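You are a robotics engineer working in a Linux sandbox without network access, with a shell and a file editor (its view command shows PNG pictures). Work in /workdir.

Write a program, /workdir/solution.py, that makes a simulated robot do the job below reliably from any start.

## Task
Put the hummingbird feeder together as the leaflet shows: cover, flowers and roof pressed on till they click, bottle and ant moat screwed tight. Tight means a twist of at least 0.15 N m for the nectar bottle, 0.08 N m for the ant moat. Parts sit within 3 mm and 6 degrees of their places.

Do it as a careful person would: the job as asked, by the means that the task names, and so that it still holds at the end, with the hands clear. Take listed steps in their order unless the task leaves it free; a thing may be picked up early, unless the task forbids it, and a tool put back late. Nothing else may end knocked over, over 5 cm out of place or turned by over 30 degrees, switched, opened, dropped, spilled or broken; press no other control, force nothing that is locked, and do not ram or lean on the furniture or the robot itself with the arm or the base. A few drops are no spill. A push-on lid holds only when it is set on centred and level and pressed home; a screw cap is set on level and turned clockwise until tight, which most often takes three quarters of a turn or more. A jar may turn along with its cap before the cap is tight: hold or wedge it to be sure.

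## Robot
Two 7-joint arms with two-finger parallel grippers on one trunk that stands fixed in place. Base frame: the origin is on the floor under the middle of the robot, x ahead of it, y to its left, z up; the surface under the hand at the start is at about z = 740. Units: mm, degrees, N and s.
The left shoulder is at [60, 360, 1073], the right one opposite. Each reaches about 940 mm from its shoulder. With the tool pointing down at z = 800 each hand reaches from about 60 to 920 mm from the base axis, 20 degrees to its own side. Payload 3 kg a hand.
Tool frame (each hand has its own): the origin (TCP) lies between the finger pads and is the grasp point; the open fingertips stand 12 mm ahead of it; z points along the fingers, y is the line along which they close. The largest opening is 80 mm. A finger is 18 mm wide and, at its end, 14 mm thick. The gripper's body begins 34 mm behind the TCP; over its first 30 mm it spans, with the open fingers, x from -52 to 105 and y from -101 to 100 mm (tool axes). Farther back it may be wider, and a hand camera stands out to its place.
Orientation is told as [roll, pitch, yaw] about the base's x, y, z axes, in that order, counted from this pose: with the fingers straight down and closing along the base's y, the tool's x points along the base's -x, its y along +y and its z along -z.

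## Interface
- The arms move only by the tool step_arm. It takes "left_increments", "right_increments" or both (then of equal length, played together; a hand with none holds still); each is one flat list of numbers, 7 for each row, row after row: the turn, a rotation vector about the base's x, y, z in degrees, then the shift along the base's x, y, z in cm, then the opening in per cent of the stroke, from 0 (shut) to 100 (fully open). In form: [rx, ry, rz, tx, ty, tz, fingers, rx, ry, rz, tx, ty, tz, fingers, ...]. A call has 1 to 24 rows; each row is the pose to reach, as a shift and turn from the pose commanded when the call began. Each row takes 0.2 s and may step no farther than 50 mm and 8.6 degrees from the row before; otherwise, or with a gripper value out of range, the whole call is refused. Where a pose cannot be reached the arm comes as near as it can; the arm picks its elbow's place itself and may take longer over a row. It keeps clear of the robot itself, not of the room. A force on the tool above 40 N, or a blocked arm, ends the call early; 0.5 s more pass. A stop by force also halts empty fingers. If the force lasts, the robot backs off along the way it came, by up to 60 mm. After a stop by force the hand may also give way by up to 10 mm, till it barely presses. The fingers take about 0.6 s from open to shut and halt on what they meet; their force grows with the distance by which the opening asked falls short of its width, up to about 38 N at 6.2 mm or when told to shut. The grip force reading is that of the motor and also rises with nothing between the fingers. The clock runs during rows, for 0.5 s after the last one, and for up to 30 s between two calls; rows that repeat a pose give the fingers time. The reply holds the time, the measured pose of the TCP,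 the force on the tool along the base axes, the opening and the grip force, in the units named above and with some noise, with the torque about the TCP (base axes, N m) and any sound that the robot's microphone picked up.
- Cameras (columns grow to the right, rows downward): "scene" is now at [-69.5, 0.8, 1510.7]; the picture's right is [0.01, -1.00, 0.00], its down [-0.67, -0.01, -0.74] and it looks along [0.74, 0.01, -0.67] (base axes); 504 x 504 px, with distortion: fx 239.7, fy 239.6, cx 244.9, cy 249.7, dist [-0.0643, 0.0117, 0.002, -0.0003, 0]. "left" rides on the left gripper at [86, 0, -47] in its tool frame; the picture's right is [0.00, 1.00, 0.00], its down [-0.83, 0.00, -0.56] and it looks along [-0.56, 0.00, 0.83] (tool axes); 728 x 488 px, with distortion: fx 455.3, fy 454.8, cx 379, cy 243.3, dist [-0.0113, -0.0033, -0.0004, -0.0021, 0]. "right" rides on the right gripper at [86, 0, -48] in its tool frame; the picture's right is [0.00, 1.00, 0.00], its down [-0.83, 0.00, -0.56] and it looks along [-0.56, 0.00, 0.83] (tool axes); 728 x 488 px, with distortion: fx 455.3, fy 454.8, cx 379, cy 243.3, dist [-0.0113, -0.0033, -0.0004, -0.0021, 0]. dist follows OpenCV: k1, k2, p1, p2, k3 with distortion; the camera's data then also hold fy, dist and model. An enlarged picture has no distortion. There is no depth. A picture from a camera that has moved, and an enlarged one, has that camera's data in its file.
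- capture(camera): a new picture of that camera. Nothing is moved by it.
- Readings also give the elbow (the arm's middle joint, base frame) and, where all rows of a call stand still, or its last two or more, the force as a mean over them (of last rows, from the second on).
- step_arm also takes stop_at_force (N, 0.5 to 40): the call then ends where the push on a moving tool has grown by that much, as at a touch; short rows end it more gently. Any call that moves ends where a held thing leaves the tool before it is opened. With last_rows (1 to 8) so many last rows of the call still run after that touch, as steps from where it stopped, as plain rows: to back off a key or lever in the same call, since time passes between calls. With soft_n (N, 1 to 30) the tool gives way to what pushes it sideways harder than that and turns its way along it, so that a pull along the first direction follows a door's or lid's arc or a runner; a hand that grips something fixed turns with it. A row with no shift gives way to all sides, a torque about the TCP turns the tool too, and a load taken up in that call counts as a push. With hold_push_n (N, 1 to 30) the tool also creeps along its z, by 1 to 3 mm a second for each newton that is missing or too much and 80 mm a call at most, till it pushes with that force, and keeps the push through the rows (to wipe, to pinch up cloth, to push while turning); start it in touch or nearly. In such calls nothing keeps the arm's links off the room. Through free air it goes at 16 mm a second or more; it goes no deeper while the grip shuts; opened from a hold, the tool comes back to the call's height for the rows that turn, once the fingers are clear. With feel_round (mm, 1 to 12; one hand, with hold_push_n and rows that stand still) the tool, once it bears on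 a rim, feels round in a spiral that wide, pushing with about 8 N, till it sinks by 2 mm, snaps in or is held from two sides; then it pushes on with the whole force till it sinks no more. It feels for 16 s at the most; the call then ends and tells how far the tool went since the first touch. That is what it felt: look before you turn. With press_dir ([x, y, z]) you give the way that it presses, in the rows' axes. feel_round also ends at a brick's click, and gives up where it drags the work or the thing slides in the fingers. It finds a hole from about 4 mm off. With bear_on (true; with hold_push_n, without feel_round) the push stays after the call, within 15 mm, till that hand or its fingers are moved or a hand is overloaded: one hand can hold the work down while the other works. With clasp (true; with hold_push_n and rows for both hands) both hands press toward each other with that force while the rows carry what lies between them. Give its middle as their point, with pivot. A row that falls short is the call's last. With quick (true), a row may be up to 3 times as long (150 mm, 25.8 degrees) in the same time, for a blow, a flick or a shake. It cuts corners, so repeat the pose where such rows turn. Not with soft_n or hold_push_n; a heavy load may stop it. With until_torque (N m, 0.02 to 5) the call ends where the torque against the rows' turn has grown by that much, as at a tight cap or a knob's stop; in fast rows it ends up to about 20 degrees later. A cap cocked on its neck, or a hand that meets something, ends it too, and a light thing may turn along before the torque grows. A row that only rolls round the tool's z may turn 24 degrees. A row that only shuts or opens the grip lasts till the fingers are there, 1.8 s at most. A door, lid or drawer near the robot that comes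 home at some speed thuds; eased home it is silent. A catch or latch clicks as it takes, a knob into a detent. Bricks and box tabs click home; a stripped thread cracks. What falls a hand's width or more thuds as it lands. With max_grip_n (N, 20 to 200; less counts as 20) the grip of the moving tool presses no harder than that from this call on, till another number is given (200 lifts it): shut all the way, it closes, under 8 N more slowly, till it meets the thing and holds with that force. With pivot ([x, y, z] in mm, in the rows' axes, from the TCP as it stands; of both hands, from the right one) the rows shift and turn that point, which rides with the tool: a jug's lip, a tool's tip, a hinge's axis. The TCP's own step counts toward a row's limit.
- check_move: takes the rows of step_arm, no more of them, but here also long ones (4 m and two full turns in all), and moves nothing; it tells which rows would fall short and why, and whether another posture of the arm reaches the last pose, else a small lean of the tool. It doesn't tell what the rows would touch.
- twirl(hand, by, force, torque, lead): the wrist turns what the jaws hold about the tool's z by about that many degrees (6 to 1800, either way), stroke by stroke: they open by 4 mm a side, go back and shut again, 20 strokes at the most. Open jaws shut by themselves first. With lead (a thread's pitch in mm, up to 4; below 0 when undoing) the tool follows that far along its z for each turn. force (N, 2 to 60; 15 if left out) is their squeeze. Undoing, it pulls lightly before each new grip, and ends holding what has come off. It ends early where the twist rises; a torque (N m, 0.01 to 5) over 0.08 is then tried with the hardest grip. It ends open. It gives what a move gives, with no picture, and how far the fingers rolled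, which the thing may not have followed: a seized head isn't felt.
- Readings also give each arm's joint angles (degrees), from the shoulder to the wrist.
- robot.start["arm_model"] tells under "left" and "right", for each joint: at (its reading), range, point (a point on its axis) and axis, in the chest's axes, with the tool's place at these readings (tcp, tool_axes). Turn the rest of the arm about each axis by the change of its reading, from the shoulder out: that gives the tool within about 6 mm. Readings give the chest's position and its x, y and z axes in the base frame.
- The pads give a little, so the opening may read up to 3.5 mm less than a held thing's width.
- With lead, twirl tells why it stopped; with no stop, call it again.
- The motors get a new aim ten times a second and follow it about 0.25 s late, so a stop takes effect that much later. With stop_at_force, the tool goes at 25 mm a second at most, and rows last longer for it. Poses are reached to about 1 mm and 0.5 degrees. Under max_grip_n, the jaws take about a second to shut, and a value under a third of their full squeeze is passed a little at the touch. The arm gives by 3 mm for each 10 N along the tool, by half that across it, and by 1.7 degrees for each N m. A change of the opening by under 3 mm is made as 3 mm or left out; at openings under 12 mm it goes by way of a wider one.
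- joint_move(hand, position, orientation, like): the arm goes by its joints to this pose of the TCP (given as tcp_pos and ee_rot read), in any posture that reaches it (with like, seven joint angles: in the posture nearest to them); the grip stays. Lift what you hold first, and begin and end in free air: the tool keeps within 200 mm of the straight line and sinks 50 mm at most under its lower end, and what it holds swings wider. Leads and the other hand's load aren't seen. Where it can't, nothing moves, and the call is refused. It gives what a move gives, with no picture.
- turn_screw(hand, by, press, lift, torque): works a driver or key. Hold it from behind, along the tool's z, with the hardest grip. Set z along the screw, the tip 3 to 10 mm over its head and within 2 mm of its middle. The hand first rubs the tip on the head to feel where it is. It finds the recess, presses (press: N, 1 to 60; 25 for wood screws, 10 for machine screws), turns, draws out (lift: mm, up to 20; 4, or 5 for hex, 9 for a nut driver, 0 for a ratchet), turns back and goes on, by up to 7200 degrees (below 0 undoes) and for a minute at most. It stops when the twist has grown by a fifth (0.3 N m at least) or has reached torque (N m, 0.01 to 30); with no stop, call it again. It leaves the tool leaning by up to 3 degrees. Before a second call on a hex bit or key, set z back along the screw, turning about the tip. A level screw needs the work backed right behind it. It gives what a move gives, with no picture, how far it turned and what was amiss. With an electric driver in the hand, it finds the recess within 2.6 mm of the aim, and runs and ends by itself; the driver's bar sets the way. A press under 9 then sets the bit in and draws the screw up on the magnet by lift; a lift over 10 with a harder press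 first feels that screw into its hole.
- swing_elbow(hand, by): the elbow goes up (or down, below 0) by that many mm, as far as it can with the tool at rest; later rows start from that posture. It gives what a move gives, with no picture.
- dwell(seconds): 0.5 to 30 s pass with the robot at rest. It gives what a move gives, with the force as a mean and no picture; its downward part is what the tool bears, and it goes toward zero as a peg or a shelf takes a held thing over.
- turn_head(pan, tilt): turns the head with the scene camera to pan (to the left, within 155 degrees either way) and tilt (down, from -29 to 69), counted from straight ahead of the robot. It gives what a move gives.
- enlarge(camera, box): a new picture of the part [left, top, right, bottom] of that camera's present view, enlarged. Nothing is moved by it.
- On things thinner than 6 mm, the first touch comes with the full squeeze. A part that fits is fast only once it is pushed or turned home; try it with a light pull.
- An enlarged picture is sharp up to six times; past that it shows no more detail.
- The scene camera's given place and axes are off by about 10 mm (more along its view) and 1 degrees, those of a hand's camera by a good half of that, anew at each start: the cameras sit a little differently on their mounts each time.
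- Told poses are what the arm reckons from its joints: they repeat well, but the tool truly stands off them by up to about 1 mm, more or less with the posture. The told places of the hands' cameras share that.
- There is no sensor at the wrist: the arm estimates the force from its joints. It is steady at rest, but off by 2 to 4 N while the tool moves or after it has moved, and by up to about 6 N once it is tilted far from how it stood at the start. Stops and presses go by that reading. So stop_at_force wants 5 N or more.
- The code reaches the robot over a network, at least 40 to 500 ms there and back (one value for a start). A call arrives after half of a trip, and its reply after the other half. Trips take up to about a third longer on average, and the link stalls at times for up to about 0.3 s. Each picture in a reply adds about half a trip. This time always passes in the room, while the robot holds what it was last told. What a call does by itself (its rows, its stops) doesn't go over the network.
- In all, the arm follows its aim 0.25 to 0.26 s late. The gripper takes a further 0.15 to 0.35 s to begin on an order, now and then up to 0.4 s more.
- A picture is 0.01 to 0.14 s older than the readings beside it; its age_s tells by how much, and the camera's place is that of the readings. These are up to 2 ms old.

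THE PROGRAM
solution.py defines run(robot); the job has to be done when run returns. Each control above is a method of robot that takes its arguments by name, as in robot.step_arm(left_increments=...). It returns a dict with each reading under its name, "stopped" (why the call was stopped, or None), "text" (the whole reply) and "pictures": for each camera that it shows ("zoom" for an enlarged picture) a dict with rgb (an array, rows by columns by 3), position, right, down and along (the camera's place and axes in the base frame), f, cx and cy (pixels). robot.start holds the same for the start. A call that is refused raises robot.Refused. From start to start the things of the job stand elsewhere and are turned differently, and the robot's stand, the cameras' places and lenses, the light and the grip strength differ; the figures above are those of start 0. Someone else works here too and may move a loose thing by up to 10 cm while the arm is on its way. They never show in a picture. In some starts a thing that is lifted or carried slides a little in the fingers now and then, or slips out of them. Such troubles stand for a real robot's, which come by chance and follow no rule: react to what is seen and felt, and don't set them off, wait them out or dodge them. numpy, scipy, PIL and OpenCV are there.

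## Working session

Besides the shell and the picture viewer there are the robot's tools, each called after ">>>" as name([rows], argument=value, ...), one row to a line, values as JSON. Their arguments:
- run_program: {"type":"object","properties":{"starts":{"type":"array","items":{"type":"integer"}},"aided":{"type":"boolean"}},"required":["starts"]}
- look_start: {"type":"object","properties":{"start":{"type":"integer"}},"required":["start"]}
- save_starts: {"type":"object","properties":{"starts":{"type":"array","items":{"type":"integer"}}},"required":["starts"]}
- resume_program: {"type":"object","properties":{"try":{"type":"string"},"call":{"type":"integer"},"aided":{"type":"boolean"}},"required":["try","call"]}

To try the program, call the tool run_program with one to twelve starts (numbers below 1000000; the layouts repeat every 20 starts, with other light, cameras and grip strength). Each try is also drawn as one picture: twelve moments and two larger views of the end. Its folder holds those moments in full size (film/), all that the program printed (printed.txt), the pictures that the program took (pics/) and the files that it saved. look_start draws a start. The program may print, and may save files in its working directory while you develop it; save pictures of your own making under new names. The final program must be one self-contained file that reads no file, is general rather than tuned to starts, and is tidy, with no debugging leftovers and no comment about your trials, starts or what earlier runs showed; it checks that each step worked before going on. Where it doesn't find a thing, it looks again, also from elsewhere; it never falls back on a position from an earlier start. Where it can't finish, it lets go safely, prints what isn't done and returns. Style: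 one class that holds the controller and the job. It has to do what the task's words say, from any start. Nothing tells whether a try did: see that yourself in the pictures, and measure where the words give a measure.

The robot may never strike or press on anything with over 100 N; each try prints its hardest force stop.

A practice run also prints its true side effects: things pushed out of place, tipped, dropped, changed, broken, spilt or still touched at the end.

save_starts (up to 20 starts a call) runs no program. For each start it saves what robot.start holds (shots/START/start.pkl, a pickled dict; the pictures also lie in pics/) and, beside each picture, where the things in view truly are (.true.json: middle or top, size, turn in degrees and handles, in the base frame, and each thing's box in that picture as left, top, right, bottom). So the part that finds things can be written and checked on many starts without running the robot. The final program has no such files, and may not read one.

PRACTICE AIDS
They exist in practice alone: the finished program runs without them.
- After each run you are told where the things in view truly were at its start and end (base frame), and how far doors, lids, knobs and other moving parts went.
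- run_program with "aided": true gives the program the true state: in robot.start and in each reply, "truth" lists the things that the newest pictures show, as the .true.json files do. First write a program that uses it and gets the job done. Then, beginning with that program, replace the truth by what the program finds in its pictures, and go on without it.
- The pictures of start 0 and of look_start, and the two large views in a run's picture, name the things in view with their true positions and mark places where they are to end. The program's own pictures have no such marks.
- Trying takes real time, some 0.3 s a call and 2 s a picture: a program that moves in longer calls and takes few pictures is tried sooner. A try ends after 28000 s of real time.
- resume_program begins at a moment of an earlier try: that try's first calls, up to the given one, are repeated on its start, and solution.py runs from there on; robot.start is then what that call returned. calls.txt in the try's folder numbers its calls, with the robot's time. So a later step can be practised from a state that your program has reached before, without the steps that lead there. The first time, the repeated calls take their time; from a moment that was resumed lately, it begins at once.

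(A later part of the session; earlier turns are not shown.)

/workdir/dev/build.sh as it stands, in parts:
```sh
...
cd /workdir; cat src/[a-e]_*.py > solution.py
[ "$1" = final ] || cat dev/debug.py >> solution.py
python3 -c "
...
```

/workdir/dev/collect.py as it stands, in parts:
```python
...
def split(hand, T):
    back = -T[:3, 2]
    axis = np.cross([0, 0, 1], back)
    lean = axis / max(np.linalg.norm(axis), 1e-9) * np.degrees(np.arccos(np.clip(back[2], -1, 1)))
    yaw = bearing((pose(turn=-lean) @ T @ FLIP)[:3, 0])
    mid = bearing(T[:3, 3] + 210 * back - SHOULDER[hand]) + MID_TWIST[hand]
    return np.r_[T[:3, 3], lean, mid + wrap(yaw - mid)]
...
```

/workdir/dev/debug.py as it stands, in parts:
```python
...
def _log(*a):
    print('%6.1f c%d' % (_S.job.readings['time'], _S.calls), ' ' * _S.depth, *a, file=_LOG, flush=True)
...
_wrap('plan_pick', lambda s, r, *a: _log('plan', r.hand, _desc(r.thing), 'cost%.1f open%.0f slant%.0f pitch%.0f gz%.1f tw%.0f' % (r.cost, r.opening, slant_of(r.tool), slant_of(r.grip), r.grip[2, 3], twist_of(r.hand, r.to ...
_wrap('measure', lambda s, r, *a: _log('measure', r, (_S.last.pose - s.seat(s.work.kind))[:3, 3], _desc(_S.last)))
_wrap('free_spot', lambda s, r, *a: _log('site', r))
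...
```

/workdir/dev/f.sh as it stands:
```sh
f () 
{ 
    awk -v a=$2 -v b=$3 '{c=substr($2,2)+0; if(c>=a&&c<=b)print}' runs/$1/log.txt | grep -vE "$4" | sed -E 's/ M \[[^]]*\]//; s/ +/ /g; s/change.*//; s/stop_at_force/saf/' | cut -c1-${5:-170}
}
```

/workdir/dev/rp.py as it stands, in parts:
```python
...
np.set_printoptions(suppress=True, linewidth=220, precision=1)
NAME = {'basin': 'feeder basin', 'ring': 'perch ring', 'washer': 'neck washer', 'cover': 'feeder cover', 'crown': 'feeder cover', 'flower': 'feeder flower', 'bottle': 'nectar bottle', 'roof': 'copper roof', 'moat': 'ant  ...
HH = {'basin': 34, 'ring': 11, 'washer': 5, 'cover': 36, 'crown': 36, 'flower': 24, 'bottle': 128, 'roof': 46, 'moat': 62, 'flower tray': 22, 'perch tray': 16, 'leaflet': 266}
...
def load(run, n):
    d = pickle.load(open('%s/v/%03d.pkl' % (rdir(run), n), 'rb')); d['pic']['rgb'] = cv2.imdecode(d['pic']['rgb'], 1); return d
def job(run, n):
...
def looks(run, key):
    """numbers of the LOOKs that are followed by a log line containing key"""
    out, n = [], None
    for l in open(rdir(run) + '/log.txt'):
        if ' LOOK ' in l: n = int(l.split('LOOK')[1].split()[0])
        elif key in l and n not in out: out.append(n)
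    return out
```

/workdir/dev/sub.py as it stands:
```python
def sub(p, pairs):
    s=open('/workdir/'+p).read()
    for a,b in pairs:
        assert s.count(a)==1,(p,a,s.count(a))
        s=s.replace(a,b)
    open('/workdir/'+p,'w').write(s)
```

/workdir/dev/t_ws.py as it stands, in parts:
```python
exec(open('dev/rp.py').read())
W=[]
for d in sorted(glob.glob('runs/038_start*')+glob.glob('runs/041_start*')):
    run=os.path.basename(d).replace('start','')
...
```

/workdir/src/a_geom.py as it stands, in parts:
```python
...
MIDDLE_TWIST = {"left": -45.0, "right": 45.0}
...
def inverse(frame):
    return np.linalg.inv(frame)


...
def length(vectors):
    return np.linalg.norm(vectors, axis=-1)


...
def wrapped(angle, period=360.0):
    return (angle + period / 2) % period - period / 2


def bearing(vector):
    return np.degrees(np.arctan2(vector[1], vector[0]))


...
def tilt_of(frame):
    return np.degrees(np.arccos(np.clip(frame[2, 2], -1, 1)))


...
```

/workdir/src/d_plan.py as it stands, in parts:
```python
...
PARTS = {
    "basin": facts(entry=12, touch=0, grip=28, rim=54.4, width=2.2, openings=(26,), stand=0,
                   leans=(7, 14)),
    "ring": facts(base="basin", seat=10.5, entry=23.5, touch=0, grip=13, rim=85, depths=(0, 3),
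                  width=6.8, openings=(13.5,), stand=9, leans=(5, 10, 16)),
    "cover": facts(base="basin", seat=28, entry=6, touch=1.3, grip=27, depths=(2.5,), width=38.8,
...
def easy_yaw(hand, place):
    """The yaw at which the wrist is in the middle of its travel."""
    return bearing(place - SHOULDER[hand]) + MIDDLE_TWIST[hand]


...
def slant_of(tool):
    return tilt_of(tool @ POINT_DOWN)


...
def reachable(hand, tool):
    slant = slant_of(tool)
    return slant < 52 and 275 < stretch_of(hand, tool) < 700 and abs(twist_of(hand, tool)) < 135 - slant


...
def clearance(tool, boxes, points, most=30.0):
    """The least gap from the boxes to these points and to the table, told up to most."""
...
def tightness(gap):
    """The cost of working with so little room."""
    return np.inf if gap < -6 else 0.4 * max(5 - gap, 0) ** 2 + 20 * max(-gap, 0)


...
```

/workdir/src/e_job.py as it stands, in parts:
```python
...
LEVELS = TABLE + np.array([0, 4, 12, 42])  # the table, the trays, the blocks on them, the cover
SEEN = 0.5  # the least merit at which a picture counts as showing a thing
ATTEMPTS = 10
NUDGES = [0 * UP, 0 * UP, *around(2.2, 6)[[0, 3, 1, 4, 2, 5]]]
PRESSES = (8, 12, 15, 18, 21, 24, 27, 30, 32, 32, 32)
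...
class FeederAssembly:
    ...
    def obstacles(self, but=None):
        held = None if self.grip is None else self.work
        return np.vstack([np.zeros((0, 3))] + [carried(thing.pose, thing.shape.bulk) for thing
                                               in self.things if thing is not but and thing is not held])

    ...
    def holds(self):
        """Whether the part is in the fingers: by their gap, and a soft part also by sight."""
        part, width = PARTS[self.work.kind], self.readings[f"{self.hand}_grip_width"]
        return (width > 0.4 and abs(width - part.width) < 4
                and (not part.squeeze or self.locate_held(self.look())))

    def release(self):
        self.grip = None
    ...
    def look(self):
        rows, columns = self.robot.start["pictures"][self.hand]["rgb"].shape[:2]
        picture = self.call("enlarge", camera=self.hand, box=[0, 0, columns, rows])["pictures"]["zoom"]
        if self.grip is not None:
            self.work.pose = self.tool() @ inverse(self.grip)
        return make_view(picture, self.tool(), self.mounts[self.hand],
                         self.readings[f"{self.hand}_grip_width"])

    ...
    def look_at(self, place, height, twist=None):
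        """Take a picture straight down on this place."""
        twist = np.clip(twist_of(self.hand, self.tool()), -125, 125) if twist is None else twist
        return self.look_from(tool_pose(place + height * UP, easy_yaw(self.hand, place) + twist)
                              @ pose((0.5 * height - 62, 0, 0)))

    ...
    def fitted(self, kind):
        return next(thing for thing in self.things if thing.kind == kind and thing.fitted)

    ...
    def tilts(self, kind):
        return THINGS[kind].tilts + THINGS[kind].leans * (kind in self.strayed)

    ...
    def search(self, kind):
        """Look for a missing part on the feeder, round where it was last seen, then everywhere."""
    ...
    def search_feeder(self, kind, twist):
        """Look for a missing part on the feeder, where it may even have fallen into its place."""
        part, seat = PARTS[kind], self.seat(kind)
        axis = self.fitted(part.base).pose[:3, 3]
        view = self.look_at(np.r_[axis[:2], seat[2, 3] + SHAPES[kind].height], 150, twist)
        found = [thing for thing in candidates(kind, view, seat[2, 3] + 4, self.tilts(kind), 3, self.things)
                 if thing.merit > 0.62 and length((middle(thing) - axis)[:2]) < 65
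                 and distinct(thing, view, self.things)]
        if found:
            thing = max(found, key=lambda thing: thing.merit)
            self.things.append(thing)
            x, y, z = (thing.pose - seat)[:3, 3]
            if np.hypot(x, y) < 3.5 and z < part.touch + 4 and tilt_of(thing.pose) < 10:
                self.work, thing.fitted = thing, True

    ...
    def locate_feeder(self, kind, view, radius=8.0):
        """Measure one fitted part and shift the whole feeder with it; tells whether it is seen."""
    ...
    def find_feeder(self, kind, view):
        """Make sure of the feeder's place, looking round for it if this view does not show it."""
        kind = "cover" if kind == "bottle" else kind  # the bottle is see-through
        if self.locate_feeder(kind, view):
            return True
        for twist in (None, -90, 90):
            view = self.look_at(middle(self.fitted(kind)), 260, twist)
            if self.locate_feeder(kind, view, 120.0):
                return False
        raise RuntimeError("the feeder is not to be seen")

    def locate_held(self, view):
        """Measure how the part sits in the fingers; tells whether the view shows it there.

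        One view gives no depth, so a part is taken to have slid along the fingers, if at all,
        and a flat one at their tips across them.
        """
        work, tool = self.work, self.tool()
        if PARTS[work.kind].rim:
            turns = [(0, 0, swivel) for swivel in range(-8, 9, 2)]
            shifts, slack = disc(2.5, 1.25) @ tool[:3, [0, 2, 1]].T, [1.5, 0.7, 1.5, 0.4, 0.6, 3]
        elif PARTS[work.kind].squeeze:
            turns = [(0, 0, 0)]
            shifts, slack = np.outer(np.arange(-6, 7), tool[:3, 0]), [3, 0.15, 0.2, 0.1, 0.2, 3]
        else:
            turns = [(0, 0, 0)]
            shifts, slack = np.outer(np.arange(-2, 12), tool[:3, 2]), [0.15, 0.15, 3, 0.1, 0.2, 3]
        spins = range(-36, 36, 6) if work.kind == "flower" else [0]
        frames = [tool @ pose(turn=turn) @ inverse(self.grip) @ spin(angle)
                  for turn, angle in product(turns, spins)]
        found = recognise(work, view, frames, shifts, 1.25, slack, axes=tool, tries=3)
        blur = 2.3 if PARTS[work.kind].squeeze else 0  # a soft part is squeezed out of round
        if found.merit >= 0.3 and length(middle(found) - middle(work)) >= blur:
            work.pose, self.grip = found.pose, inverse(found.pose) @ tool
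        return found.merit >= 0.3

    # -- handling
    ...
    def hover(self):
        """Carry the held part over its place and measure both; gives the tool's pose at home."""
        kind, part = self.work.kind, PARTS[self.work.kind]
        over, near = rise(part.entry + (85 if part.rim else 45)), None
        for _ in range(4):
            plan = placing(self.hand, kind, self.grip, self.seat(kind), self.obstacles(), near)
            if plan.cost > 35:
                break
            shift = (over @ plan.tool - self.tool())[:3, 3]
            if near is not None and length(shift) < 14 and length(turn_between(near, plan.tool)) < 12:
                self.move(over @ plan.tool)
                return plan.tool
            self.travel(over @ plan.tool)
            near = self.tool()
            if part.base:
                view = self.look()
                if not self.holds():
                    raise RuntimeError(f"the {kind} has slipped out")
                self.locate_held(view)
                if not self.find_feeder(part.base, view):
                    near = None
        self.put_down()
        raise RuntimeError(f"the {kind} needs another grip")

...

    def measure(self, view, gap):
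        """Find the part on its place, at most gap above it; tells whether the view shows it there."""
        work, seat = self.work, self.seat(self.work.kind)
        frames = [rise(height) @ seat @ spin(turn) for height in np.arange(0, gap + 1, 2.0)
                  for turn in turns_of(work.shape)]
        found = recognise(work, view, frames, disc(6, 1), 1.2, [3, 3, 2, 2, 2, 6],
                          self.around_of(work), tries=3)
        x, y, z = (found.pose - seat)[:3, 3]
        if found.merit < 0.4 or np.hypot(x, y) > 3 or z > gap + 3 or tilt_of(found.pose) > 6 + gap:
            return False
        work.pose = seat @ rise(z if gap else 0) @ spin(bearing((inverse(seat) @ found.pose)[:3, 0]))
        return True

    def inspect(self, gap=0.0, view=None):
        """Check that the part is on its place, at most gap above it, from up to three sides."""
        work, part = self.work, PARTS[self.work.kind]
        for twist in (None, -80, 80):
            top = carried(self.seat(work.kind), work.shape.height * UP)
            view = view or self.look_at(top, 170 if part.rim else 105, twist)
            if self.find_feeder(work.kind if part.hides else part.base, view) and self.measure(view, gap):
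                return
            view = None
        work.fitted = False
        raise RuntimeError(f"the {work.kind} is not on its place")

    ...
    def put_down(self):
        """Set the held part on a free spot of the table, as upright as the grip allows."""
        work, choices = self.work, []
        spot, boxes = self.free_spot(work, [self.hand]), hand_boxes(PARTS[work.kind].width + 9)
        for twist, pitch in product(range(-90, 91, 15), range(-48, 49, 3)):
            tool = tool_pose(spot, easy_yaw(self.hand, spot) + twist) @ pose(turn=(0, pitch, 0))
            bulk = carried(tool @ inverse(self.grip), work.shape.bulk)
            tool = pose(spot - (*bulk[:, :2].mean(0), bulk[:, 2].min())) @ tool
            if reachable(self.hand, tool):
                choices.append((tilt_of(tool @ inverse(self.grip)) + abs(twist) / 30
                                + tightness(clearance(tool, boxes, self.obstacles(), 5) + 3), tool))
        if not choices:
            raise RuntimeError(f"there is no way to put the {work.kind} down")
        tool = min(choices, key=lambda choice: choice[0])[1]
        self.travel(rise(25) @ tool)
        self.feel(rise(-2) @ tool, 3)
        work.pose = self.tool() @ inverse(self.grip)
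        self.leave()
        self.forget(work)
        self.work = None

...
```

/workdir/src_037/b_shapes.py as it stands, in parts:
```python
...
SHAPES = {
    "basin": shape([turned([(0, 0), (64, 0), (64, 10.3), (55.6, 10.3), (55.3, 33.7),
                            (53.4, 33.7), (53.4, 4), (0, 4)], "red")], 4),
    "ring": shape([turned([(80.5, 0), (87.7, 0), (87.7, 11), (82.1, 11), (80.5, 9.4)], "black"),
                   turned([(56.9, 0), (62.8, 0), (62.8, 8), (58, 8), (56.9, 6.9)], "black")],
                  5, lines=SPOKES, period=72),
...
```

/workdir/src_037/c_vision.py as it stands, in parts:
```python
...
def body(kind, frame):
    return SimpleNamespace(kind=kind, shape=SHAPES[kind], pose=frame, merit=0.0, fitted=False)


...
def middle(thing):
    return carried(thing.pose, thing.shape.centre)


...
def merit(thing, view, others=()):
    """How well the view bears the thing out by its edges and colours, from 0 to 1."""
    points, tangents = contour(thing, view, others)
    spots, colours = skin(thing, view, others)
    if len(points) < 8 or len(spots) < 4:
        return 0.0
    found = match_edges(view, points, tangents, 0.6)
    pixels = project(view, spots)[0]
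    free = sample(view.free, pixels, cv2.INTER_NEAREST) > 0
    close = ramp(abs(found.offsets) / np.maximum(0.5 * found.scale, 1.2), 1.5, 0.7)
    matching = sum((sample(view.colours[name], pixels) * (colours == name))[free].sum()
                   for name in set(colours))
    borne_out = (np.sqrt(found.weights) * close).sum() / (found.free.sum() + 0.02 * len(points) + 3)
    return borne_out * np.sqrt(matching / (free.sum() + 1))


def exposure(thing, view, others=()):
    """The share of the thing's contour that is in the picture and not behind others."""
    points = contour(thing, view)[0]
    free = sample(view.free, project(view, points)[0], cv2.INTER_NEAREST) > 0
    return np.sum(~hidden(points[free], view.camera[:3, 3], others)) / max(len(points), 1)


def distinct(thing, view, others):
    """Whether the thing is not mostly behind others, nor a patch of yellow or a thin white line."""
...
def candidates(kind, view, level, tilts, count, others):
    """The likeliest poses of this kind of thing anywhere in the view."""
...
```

```bash
cd /workdir; cat > dev/t_wh.py <<'E'
exec(open('dev/rp.py').read())
import re
H=[];E=[]
for d in sorted(glob.glob('runs/03[5-9]_start*')+glob.glob('runs/04*_start*')):
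    run=os.path.basename(d).replace('start','')
    if not os.path.exists(d+'/log.txt'): continue
    for l in open(d+'/log.txt'):
        if ' LOOK ' in l: n=int(l.split('LOOK')[1].split()[0])
        m=re.search(r'held (True|False) m([\d.]+) washer',l)
        if m:
            e=load(run,n); o=[o for o in e['truth'] if o['name']=='neck washer']
            if not e['truth']: continue
            held=bool(o) and length(np.array(o[0]['centre'])-e['tool'][:3,3])<20
            (H if held else E).append((float(m.group(2)),e['width'],run,n, round(e['tool'][2,3])))
print('held',len(H),sorted(H)[:25]);print('empty',sorted(E))
print(sorted(H,key=lambda h:h[1])[:12])
E
python3 dev/t_wh.py
```

```text
held 107 [(0.17, 23.6, '041_4', 56, 874), (0.21, 23.6, '041_4', 55, 874), (0.25, 24.0, '041_3', 62, 874), (0.27, 24.0, '041_3', 61, 874), (0.28, 24.0, '041_3', 58, 850), (0.3, 23.6, '041_4', 52, 766), (0.3, 23.6, '041_4', 53, 766), (0.31, 24.0, '041_3', 59, 850), (0.37, 24.0, '041_3', 57, 820), (0.38, 23.8, '041_18', 58, 874), (0.39, 23.8, '041_18', 58, 874), (0.43, 20.7, '038_8', 51, 766), (0.44, 23.2, '038_17', 52, 796), (0.44, 23.8, '038_16', 50, 765), (0.44, 23.8, '038_16', 51, 795), (0.44, 23.8, '041_16', 71, 796), (0.45, 23.2, '038_17', 54, 874), (0.45, 23.8, '041_18', 56, 797), (0.46, 23.2, '038_17', 51, 766), (0.46, 23.4, '038_19', 51, 796), (0.46, 23.8, '041_10', 62, 793), (0.46, 23.8, '041_16', 70, 766), (0.47, 23.2, '038_17', 54, 874), (0.47, 23.4, '038_2', 70, 795), (0.47, 23.8, '038_12', 87, 873)]
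empty [(0.03, 22.8, '041_3', 53, 874), (0.04, 22.5, '041_15', 54, 826), (0.05, 22.6, '041_10', 57, 815), (0.22, 22.2, '038_12', 76, 874), (0.25, 22.2, '038_12', 77, 874), (0.28, 22.4, '038_2', 73, 873), (0.3, 22.4, '038_2', 72, 873)]
[(0.43, 20.7, '038_8', 51, 766), (0.58, 22.4, '038_0', 52, 766), (0.55, 22.4, '038_0', 53, 796), (0.62, 22.4, '038_0', 55, 874), (0.63, 22.4, '038_0', 55, 874), (0.57, 22.9, '038_5', 51, 766), (0.51, 22.9, '038_5', 52, 796), (0.59, 22.9, '038_5', 54, 874), (0.59, 22.9, '038_5', 54, 874), (0.61, 23.1, '041_13', 53, 766), (0.56, 23.1, '041_13', 54, 796), (0.62, 23.1, '041_13', 56, 874)]
```

```bash
cd /workdir; python3 - <<'E'
import glob,os,re
for d in sorted(glob.glob('runs/03[0-9]_start*')+glob.glob('runs/04*_start*')):
    if not os.path.exists(d+'/log.txt'): continue
    kind=None;inj=False;out=[]
    for l in open(d+'/log.txt'):
        if '=====' in l: kind=l.split()[-1]; inj=False
        if 'INJECT' in l: inj=True; out.append('[inj %s]'%kind)
        if 'left the tool' in l or 'slipped' in l and 'RAISE' in l: out.append(kind+('*' if inj else '')+('(L)' if 'left the' in l else '(s)'))
    if any(not o.startswith('[') for o in out): print(os.path.basename(d),*out)
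E
ls runs | wc -l
```

```text
038_start0 washer(L)
038_start10 [inj roof] roof*(s) [inj moat] moat*(s)
038_start12 [inj ring] ring*(s) [inj cover] cover*(s) [inj washer] washer*(s)
038_start16 [inj bottle] bottle*(s)
038_start19 [inj roof] roof*(s) [inj moat] moat*(s)
038_start2 [inj flower] flower*(s) [inj washer] washer*(s) roof(L)
038_start4 [inj bottle] bottle*(s) [inj moat] moat*(s)
038_start7 basin(L) [inj bottle] bottle*(s)
038_start8 washer(L) [inj bottle] bottle*(s) [inj moat] moat*(s)
041_start3 washer(L) washer(s)
041_start4 washer(s)
100
```

```bash
cd /workdir; cat > dev/t_ex.py <<'E'
exec(open('dev/rp.py').read())
import re, collections
R=collections.defaultdict(list)
for d in sorted(glob.glob('runs/041_start*')+glob.glob('runs/038_start1*')):
    run=os.path.basename(d).replace('start','')
    L=open(d+'/log.txt').read().split('\n')
    for i,l in enumerate(L):
        if ' LOOK ' in l: n=int(l.split('LOOK')[1].split()[0])
        if ' held ' in l and i+1<len(L) and ' feeder ' in L[i+1]:
            j,v=job(run,n); k=j.work.kind; b=PARTS[k].base; b='cover' if b=='bottle' else b
            ex=exposure(j.fitted(b),v,[j.work]); sl=slant_of(v.tool)
            R[k].append((round(ex,2),round(sl),'True' in L[i+1]))
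for k,r in R.items(): print(k,sorted(r)[:8],[x for x in r if x[1]>10 or not x[2]])
E
python3 dev/t_ex.py; . dev/f.sh; grep -n "=====" runs/041_start14/log.txt | tail -3; grep -E "plan|RAISE|INJECT|site|new" runs/041_start14/log.txt | sed -n '/INJECT drop bottle/,$p' | cut -c1-200 | head -40
```

```text
ring [(np.float64(0.4), 2, False), (np.float64(0.41), 0, False), (np.float64(0.41), 0, True), (np.float64(0.48), 5, False), (np.float64(0.5), 6, False), (np.float64(0.54), 0, True), (np.float64(0.54), 0, True), (np.float64(0.54), 0, True)] [(np.float64(0.41), 0, False), (np.float64(0.4), 2, False), (np.float64(0.48), 5, False), (np.float64(0.5), 6, False)]
cover [(np.float64(0.5), 0, True), (np.float64(0.51), 0, True), (np.float64(0.51), 1, True), (np.float64(0.52), 0, True), (np.float64(0.54), 0, True), (np.float64(0.54), 0, True), (np.float64(0.54), 0, True), (np.float64(0.54), 0, True)] []
flower [(np.float64(0.26), 30, True), (np.float64(0.33), 24, True), (np.float64(0.56), 30, True), (np.float64(0.57), 24, True), (np.float64(0.57), 24, True), (np.float64(0.57), 30, True), (np.float64(0.58), 24, True), (np.float64(0.66), 0, True)] [(np.float64(1.0), 36, True), (np.float64(1.0), 42, True), (np.float64(0.97), 18, True), (np.float64(1.0), 30, True), (np.float64(0.57), 24, True), (np.float64(0.57), 30, True), (np.float64(1.0), 30, True), (np.float64(1.0), 30, True), (np.float64(0.33), 24, True), (np.float64(0.96), 30, True), (np.float64(0.58), 24, True), (np.float64(0.57), 24, True), (np.float64(1.0), 18, True), (np.float64(0.56), 30, True), (np.float64(1.0), 36, True), (np.float64(0.26), 30, True), (np.float64(0.74), 24, True)]
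washer [(np.float64(1.0), 0, True), (np.float64(1.0), 0, True), (np.float64(1.0), 0, True), (np.float64(1.0), 0, True), (np.float64(1.0), 0, True), (np.float64(1.0), 0, True), (np.float64(1.0), 0, True), (np.float64(1.0), 0, True)] []
bottle [(np.float64(0.0), 42, False), (np.float64(0.0), 42, False), (np.float64(0.0), 42, False), (np.float64(0.0), 42, False), (np.float64(0.0), 42, False), (np.float64(0.0), 42, False), (np.float64(0.0), 42, False), (np.float64(0.0), 42, False)] [(np.float64(0.0), 42, False), (np.float64(0.0), 42, False), (np.float64(0.0), 42, False), (np.float64(0.0), 42, False), (np.float64(0.0), 42, False), (np.float64(0.0), 42, False), (np.float64(0.0), 42, False), (np.float64(0.0), 42, False), (np.float64(0.0), 42, False)]
roof [(np.float64(0.85), 6, True), (np.float64(0.92), 0, True), (np.float64(0.93), 0, True), (np.float64(0.97), 0, True), (np.float64(0.97), 1, True), (np.float64(0.98), 0, True), (np.float64(1.0), 0, True), (np.float64(1.0), 0, True)] []
moat [(np.float64(0.78), 23, True), (np.float64(1.0), 0, True), (np.float64(1.0), 0, True), (np.float64(1.0), 0, True), (np.float64(1.0), 0, True), (np.float64(1.0), 0, True), (np.float64(1.0), 0, True), (np.float64(1.0), 0, True)] [(np.float64(0.78), 23, True)]
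263: 438.8 c207  ===== lay_in washer
291: 468.8 c227  ===== screw_on bottle
500: 987.2 c401  ===== withdraw
 488.8 c236   INJECT drop bottle 30 20 0
 560.4 c258    new bottle [775.9 -35.7 773.8] T90.6 y84 m0.57 ERR [-1.8 -2.   1.1] trueT90 y-4
 560.4 c258    plan left bottle [775.9 -35.7 773.8] T90.6 y84 m0.57 ERR [-1.8 -2.   1.1] trueT90 y-4 cost68.3 open74 slant33 pitch60 gz111.5 tw-39
 577.2 c260    plan left bottle [776.9 -33.4 773.8] T90.5 y83 m0.65 ERR [-0.8  0.3  1.3] trueT90 y-4 cost69.4 open74 slant27 pitch66 gz111.2 tw-37
 590.8 c264    plan left bottle [775.6 -33.8 771.8] T89.9 y-176 m0.63 ERR [-1.4 -0.  -0.1] trueT90 y-4 cost69.1 open74 slant32 pitch60 gz111.5 tw-40
 600.3 c268      site [670. 270. 740.]
 613.8 c273     RAISE hover RuntimeError('the bottle needs another grip')
 618.2 c276    new bottle [646.8 292.7 767.9] T88.5 y-45 m0.60 ERR [0.7 0.1 1.6] trueT90 y45
 618.2 c276    plan left bottle [646.8 292.7 767.9] T88.5 y-45 m0.60 ERR [0.7 0.1 1.6] trueT90 y45 cost62.9 open74 slant35 pitch54 gz111.8 tw-13
 627.8 c278    plan left bottle [645.  291.  768.4] T90.2 y130 m0.63 ERR [-0.5 -1.1  0.2] trueT90 y45 cost64.1 open74 slant30 pitch60 gz111.5 tw-12
 633.3 c280    plan left bottle [645.3 291.6 769.3] T90.6 y-163 m0.60 ERR [-0.4 -0.6  0.7] trueT90 y45 cost64.1 open74 slant31 pitch60 gz111.5 tw-12
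 644.1 c284      site [670. 270. 740.]
 655.6 c288     RAISE hover RuntimeError('the bottle needs another grip')
 659.9 c291    new bottle [651.8 299.9 767.5] T87.9 y-54 m0.64 ERR [-0.4 -0.1  1.8] trueT90 y35
 659.9 c291    plan left bottle [651.8 299.9 767.5] T87.9 y-54 m0.64 ERR [-0.4 -0.1  1.8] trueT90 y35 cost63.7 open74 slant34 pitch54 gz111.8 tw-25
 670.0 c293    plan left bottle [650.7 299.2 768.4] T90.2 y116 m0.64 ERR [-0.9 -0.3  0.1] trueT90 y35 cost64.5 open74 slant30 pitch60 gz111.5 tw-24
 675.5 c295    plan left bottle [650.3 298.6 768. ] T90.1 y50 m0.63 ERR [-1.  -0.7 -0. ] trueT90 y35 cost64.5 open74 slant30 pitch60 gz111.5 tw-24
 686.2 c299      site [670. 270. 740.]
 698.1 c303     RAISE hover RuntimeError('the bottle needs another grip')
 702.3 c306    new bottle [653.4 295.9 768.5] T88.6 y-53 m0.63 ERR [ 0.3 -0.2  2. ] trueT90 y38
 702.3 c306    plan left bottle [653.4 295.9 768.5] T88.6 y-53 m0.63 ERR [ 0.3 -0.2  2. ] trueT90 y38 cost63.3 open74 slant35 pitch54 gz111.8 tw-21
 712.3 c308    plan left bottle [651.3 295.2 768.6] T90.3 y127 m0.64 ERR [-0.9 -0.2  0.3] trueT90 y38 cost64.4 open74 slant30 pitch60 gz111.5 tw-20
 717.9 c310    plan left bottle [651.5 295.4 769.5] T90.6 y161 m0.61 ERR [-0.9 -0.1  0.8] trueT90 y38 cost64.4 open74 slant31 pitch60 gz111.5 tw-20
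 728.7 c314      site [670. 270. 740.]
 740.5 c318     RAISE hover RuntimeError('the bottle needs another grip')
 744.6 c321    new bottle [644.8 299.8 768.4] T87.6 y-45 m0.61 ERR [-0.7  0.6  3.2] trueT90 y41
 744.6 c321    plan left bottle [644.8 299.8 768.4] T87.6 y-45 m0.61 ERR [-0.7  0.6  3.2] trueT90 y41 cost46.3 open74 slant40 pitch48 gz112.0 tw-20
 754.0 c323    plan left bottle [643.4 298.  769.9] T90.4 y129 m0.61 ERR [-1.1 -0.3  1.4] trueT90 y41 cost64.4 open74 slant30 pitch60 gz111.5 tw-18
 759.5 c325    plan left bottle [643.9 298.4 769.8] T90.6 y143 m0.61 ERR [-0.8 -0.1  1.1] trueT90 y41 cost64.3 open74 slant31 pitch60 gz111.5 tw-18
 770.4 c329      site [670. 270. 740.]
 782.2 c333     RAISE hover RuntimeError('the bottle needs another grip')
 795.7 c338    new bottle [648.8 302.5 772.9] T91.5 y127 m0.60 ERR [2.7 1.3 3.2] trueT90 y37
 795.7 c338    plan left bottle [648.8 302.5 772.9] T91.5 y127 m0.60 ERR [2.7 1.3 3.2] trueT90 y37 cost66.2 open74 slant32 pitch60 gz111.5 tw-20
 807.8 c340    plan left bottle [643.3 299.2 767.7] T90.1 y127 m0.63 ERR [-0.9 -0.5 -0.4] trueT90 y37 cost64.3 open74 slant30 pitch60 gz111.5 tw-22
 813.3 c342    plan left bottle [643.4 299.5 768.7] T90.4 y-167 m0.64 ERR [-1.  -0.3  0.3] trueT90 y37 cost64.4 open74 slant30 pitch60 gz111.5 tw-22
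 824.1 c346      site [670. 270. 740.]
 835.6 c350     RAISE hover RuntimeError('the bottle needs another grip')
 839.7 c353    new bottle [645.4 296.4 767.6] T87.9 y-45 m0.62 ERR [-0.   0.4  1.9] trueT90 y-136
 839.7 c353    plan left bottle [645.4 296.4 767.6] T87.9 y-45 m0.62 ERR [-0.   0.4  1.9] trueT90 y-136 cost62.8 open74 slant34 pitch54 gz111.8 tw-14
 849.5 c355    plan left bottle [644.6 295.7 768.6] T90.3 y135 m0.64 ERR [-0.7 -0.1  0.3] trueT90 y-136 cost64.1 open74 slant30 pitch60 gz111.5 tw-13
```

```bash
cd /workdir; python3 - <<'E'
exec(open('dev/sub.py').read())
sub('src/e_job.py',[
('''        """Whether the part is in the fingers: by their gap, and a soft part also by sight."""
        part, width = PARTS[self.work.kind], self.readings[f"{self.hand}_grip_width"]
        return (width > 0.4 and abs(width - part.width) < 4
                and (not part.squeeze or self.locate_held(self.look())))
''','''        """Whether the part is in the fingers: by their gap, and a soft part also by sight."""
        part, width = PARTS[self.work.kind], self.readings[f"{self.hand}_grip_width"]
        if part.squeeze:
            return self.locate_held(self.look()) or width > part.squeeze + 0.7
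        return width > 0.4 and abs(width - part.width) < 4
'''),
('''        if found.merit >= 0.3 and length(middle(found) - middle(work)) >= blur:
            work.pose, self.grip = found.pose, inverse(found.pose) @ tool
        return found.merit >= 0.3
''','''        if found.merit >= GLIMPSED and length(middle(found) - middle(work)) >= blur:
            work.pose, self.grip = found.pose, inverse(found.pose) @ tool
        return found.merit >= GLIMPSED
'''),
('''SEEN = 0.5  # the least merit at which a picture counts as showing a thing
''','''SEEN = 0.5  # the least merit at which a picture counts as showing a thing
GLIMPSED = 0.33  # the same for a part between the fingers
'''),
('''        view = self.look_at(np.r_[axis[:2], seat[2, 3] + SHAPES[kind].height], 150, twist)
        found = [thing for thing in candidates(kind, view, seat[2, 3] + 4, self.tilts(kind), 3, self.things)
                 if thing.merit > 0.62 and length((middle(thing) - axis)[:2]) < 65
                 and distinct(thing, view, self.things)]
        if found:
''','''        view = self.look_at(np.r_[axis[:2], seat[2, 3] + SHAPES[kind].height], 150, twist)
        found = [body(kind, seat)]
        if not self.measure(found[0], view, 0):
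            found = candidates(kind, view, seat[2, 3] + 4, self.tilts(kind), 3, self.things)
            found = [thing for thing in found if thing.merit > 0.62 and distinct(thing, view, self.things)
                     and length((middle(thing) - axis)[:2]) < 65]
        if found:
'''),
('''    def measure(self, view, gap):
        """Find the part on its place, at most gap above it; tells whether the view shows it there."""
        work, seat = self.work, self.seat(self.work.kind)
''','''    def measure(self, work, view, gap):
        """Find the part on its place, at most gap above it; tells whether the view shows it there."""
        seat = self.seat(work.kind)
'''),
('''            if self.find_feeder(work.kind if part.hides else part.base, view) and self.measure(view, gap):
                return
''','''            if (self.find_feeder(work.kind if part.hides else part.base, view)
                    and self.measure(work, view, gap)):
                return
'''),
('''                self.locate_held(view)
                if not self.find_feeder(part.base, view):
                    near = None
''','''                self.locate_held(view)
                in_view = slant_of(near) < 25 or exposure(self.fitted("cover"), view, [self.work]) > 0.2
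                if in_view and not self.find_feeder(part.base, view):
                    near = None
'''),
('''            if reachable(self.hand, tool):
                choices.append((tilt_of(tool @ inverse(self.grip)) + abs(twist) / 30
                                + tightness(clearance(tool, boxes, self.obstacles(), 5) + 3), tool))
''','''            frame = tool @ inverse(self.grip)
            cost = tilt_of(frame)
            if work.kind == "bottle" and cost > 7:  # it would topple: lay it where it is easy to take
                heading = easy_yaw(self.hand, spot) + MIDDLE_TWIST[self.hand]
                cost = 20 + abs(cost - 90) + abs(wrapped(bearing(frame[:3, 2]) - heading)) / 5
            if reachable(self.hand, tool):
                cost += abs(twist) / 30 + tightness(clearance(tool, boxes, self.obstacles(), 5) + 3)
                choices.append((cost, tool))
'''),
])
sub('dev/debug.py',[("lambda s, r, *a: _log('measure', r, (_S.last.pose - s.seat(s.work.kind))[:3, 3]","lambda s, r, w, *a: _log('measure', r, (_S.last.pose - s.seat(w.kind))[:3, 3]")])
E
grep -n "cover" src/e_job.py | head -20; sed -n '/INJECT drop bottle/,$p' runs/041_start18/log.txt | grep -E "new|observe|RAISE|plan" | cut -c1-170 | head -20
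```

```text
11:LEVELS = TABLE + np.array([0, 4, 12, 42])  # the table, the trays, the blocks on them, the cover
274:    def discover(self, views, least):
302:        self.discover(views, SEEN)
315:                self.discover(views, 0.55)
330:                self.discover([self.look_at(place, 240, twist)], 0.6)
399:        kind = "cover" if kind == "bottle" else kind  # the bottle is see-through
498:                    self.discover(views, 0.6)
549:                in_view = slant_of(near) < 25 or exposure(self.fitted("cover"), view, [self.work]) > 0.2
726:        """Press a flower into the next port; from then on it counts as a part of the cover."""
731:        self.fitted("cover").shape = COVERS[self.flowers]
748:            view, before = self.look(), self.fitted("cover").pose
749:            if not self.find_feeder("cover", view):
752:            along = turn and abs(turn_between(before, self.fitted("cover").pose)[2]) > 12
765:    def recover(self):
783:            self.recover()
789:        """Do one step, recovering from mishaps; tells whether it got done."""
794:                    self.recover()
803:        steps = [(self.stand_basin, "basin"), (self.lay_in, "ring"), (self.press_on, "cover"),
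 656.3 c280    observe True roof [678.2 401.5 741.8] T0.0 y0 m0.68 ERR [ 2.2  7.5 -4.2] trueT0 y-99
 656.3 c280    observe True moat [ 608.8 -235.5  743.9] T0.0 y-0 m0.79 ERR [-1.2 -0.5 -0.1] trueT0 y-90
 656.3 c280    observe True perch tray [639.4 494.5 740.3] T0.0 y-10 m0.77
 656.3 c280    observe True flower tray [ 608.8 -130.8  740.4] T0.0 y-0 m0.86
 694.6 c289    observe True perch tray [635.8 498.  740.3] T0.0 y-10 m0.81
 694.6 c289    observe True flower tray [ 609.2 -131.1  740.4] T0.0 y0 m0.78
 694.6 c289    new bottle [579.1  70.1 773.7] T92.1 y-162 m0.54 ERR [ 0.4 -1.1  3.4] trueT90 y-74
 694.6 c289    plan left bottle [579.1  70.1 773.7] T92.1 y-162 m0.54 ERR [ 0.4 -1.1  3.4] trueT90 y-74 cost78.2 open66 slant45 pitch48 gz112.0 tw-69
 734.9 c295    observe True bottle [579.8  71.8 769.7] T89.8 y14 m0.50 ERR [1.2 0.5 1.9] trueT90 y-74
 734.9 c295    plan left bottle [579.8  71.8 769.7] T89.8 y14 m0.50 ERR [1.2 0.5 1.9] trueT90 y-74 cost62.5 open66 slant43 pitch48 gz112.0 tw-70
 741.5 c297    observe False bottle [579.8  71.8 769.7] T89.8 y14 m0.50 ERR [1.2 0.5 1.9] trueT90 y-74
 741.5 c297    RAISE fetch RuntimeError('the bottle is not where it was seen')
 823.5 c319    observe True roof [677.9 390.5 744.9] T0.0 y-0 m0.78 ERR [ 1.9 -3.5 -1.1] trueT0 y-99
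 823.5 c319    observe True moat [ 615.6 -237.4  735.6] T0.0 y0 m0.81 ERR [ 5.6 -2.4 -8.4] trueT0 y-90
 823.5 c319    observe True leaflet [860.6 236.8 740.1] T0.0 y-1 m0.80
 823.5 c319    observe True perch tray [637.6 498.1 740.4] T0.0 y-9 m0.87
 823.5 c319    observe True flower tray [ 607.9 -131.3  740.3] T0.0 y-0 m0.80
 823.5 c319    new bottle [576.7  70.  767. ] T86.9 y17 m0.59 ERR [-1.8 -1.3  2.5] trueT90 y-74
 823.5 c319    plan left bottle [576.7  70.  767. ] T86.9 y17 m0.59 ERR [-1.8 -1.3  2.5] trueT90 y-74 cost33.9 open66 slant40 pitch48 gz112.0 tw-71
 849.9 c323    observe False bottle [576.7  70.  767. ] T86.9 y17 m0.59 ERR [-1.8 -1.3  2.5] trueT90 y-74
```

```bash
cd /workdir; python3 - <<'E'
exec(open('dev/sub.py').read())
sub('src/e_job.py',[
('''                in_view = slant_of(near) < 25 or exposure(self.fitted("cover"), view, [self.work]) > 0.2
                if in_view and not self.find_feeder(part.base, view):
''','''                if not self.find_feeder(part.base, view):
'''),
('''        if self.locate_feeder(kind, view):
            return True
''','''        blind = self.grip is not None and exposure(self.fitted(kind), view, [self.work]) < 0.05
        if blind or self.locate_feeder(kind, view):  # a part that is held aslant can block the view
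            return True
'''),
])
sub('src/c_vision.py',[
('''    return borne_out * np.sqrt(matching / (free.sum() + 1))
''','''    allowance = 1.2 if thing.kind == "bottle" else 1.0  # it is see-through
    return allowance * borne_out * np.sqrt(matching / (free.sum() + 1))
''')])
E
cat > /tmp/t.py <<'E'
exec(open('dev/rp.py').read())
R=[]
for d in sorted(glob.glob('runs/041_start*')):
    run=os.path.basename(d).replace('start','')
    L=open(d+'/log.txt').read().split('\n')
    for i,l in enumerate(L):
        if ' LOOK ' in l: n=int(l.split('LOOK')[1].split()[0])
        if ' held ' in l and 'bottle' in l and i+1<len(L) and ' feeder ' in L[i+1]:
            j,v=job(run,n); R.append((run,round(float(exposure(j.fitted('cover'),v,[j.work])),2)))
print(R)
E
python3 /tmp/t.py; dev/build.sh; cp -r src src_042
```

```text
[('041_1', 0.0), ('041_1', 0.0), ('041_1', 0.0), ('041_1', 0.0), ('041_1', 0.0), ('041_1', 0.0), ('041_1', 0.0), ('041_1', 0.0), ('041_1', 0.0), ('041_10', 0.83), ('041_13', 0.84), ('041_15', 0.86), ('041_16', 0.85), ('041_19', 0.86), ('041_6', 0.83), ('041_9', 0.84)]
1680 solution.py
```

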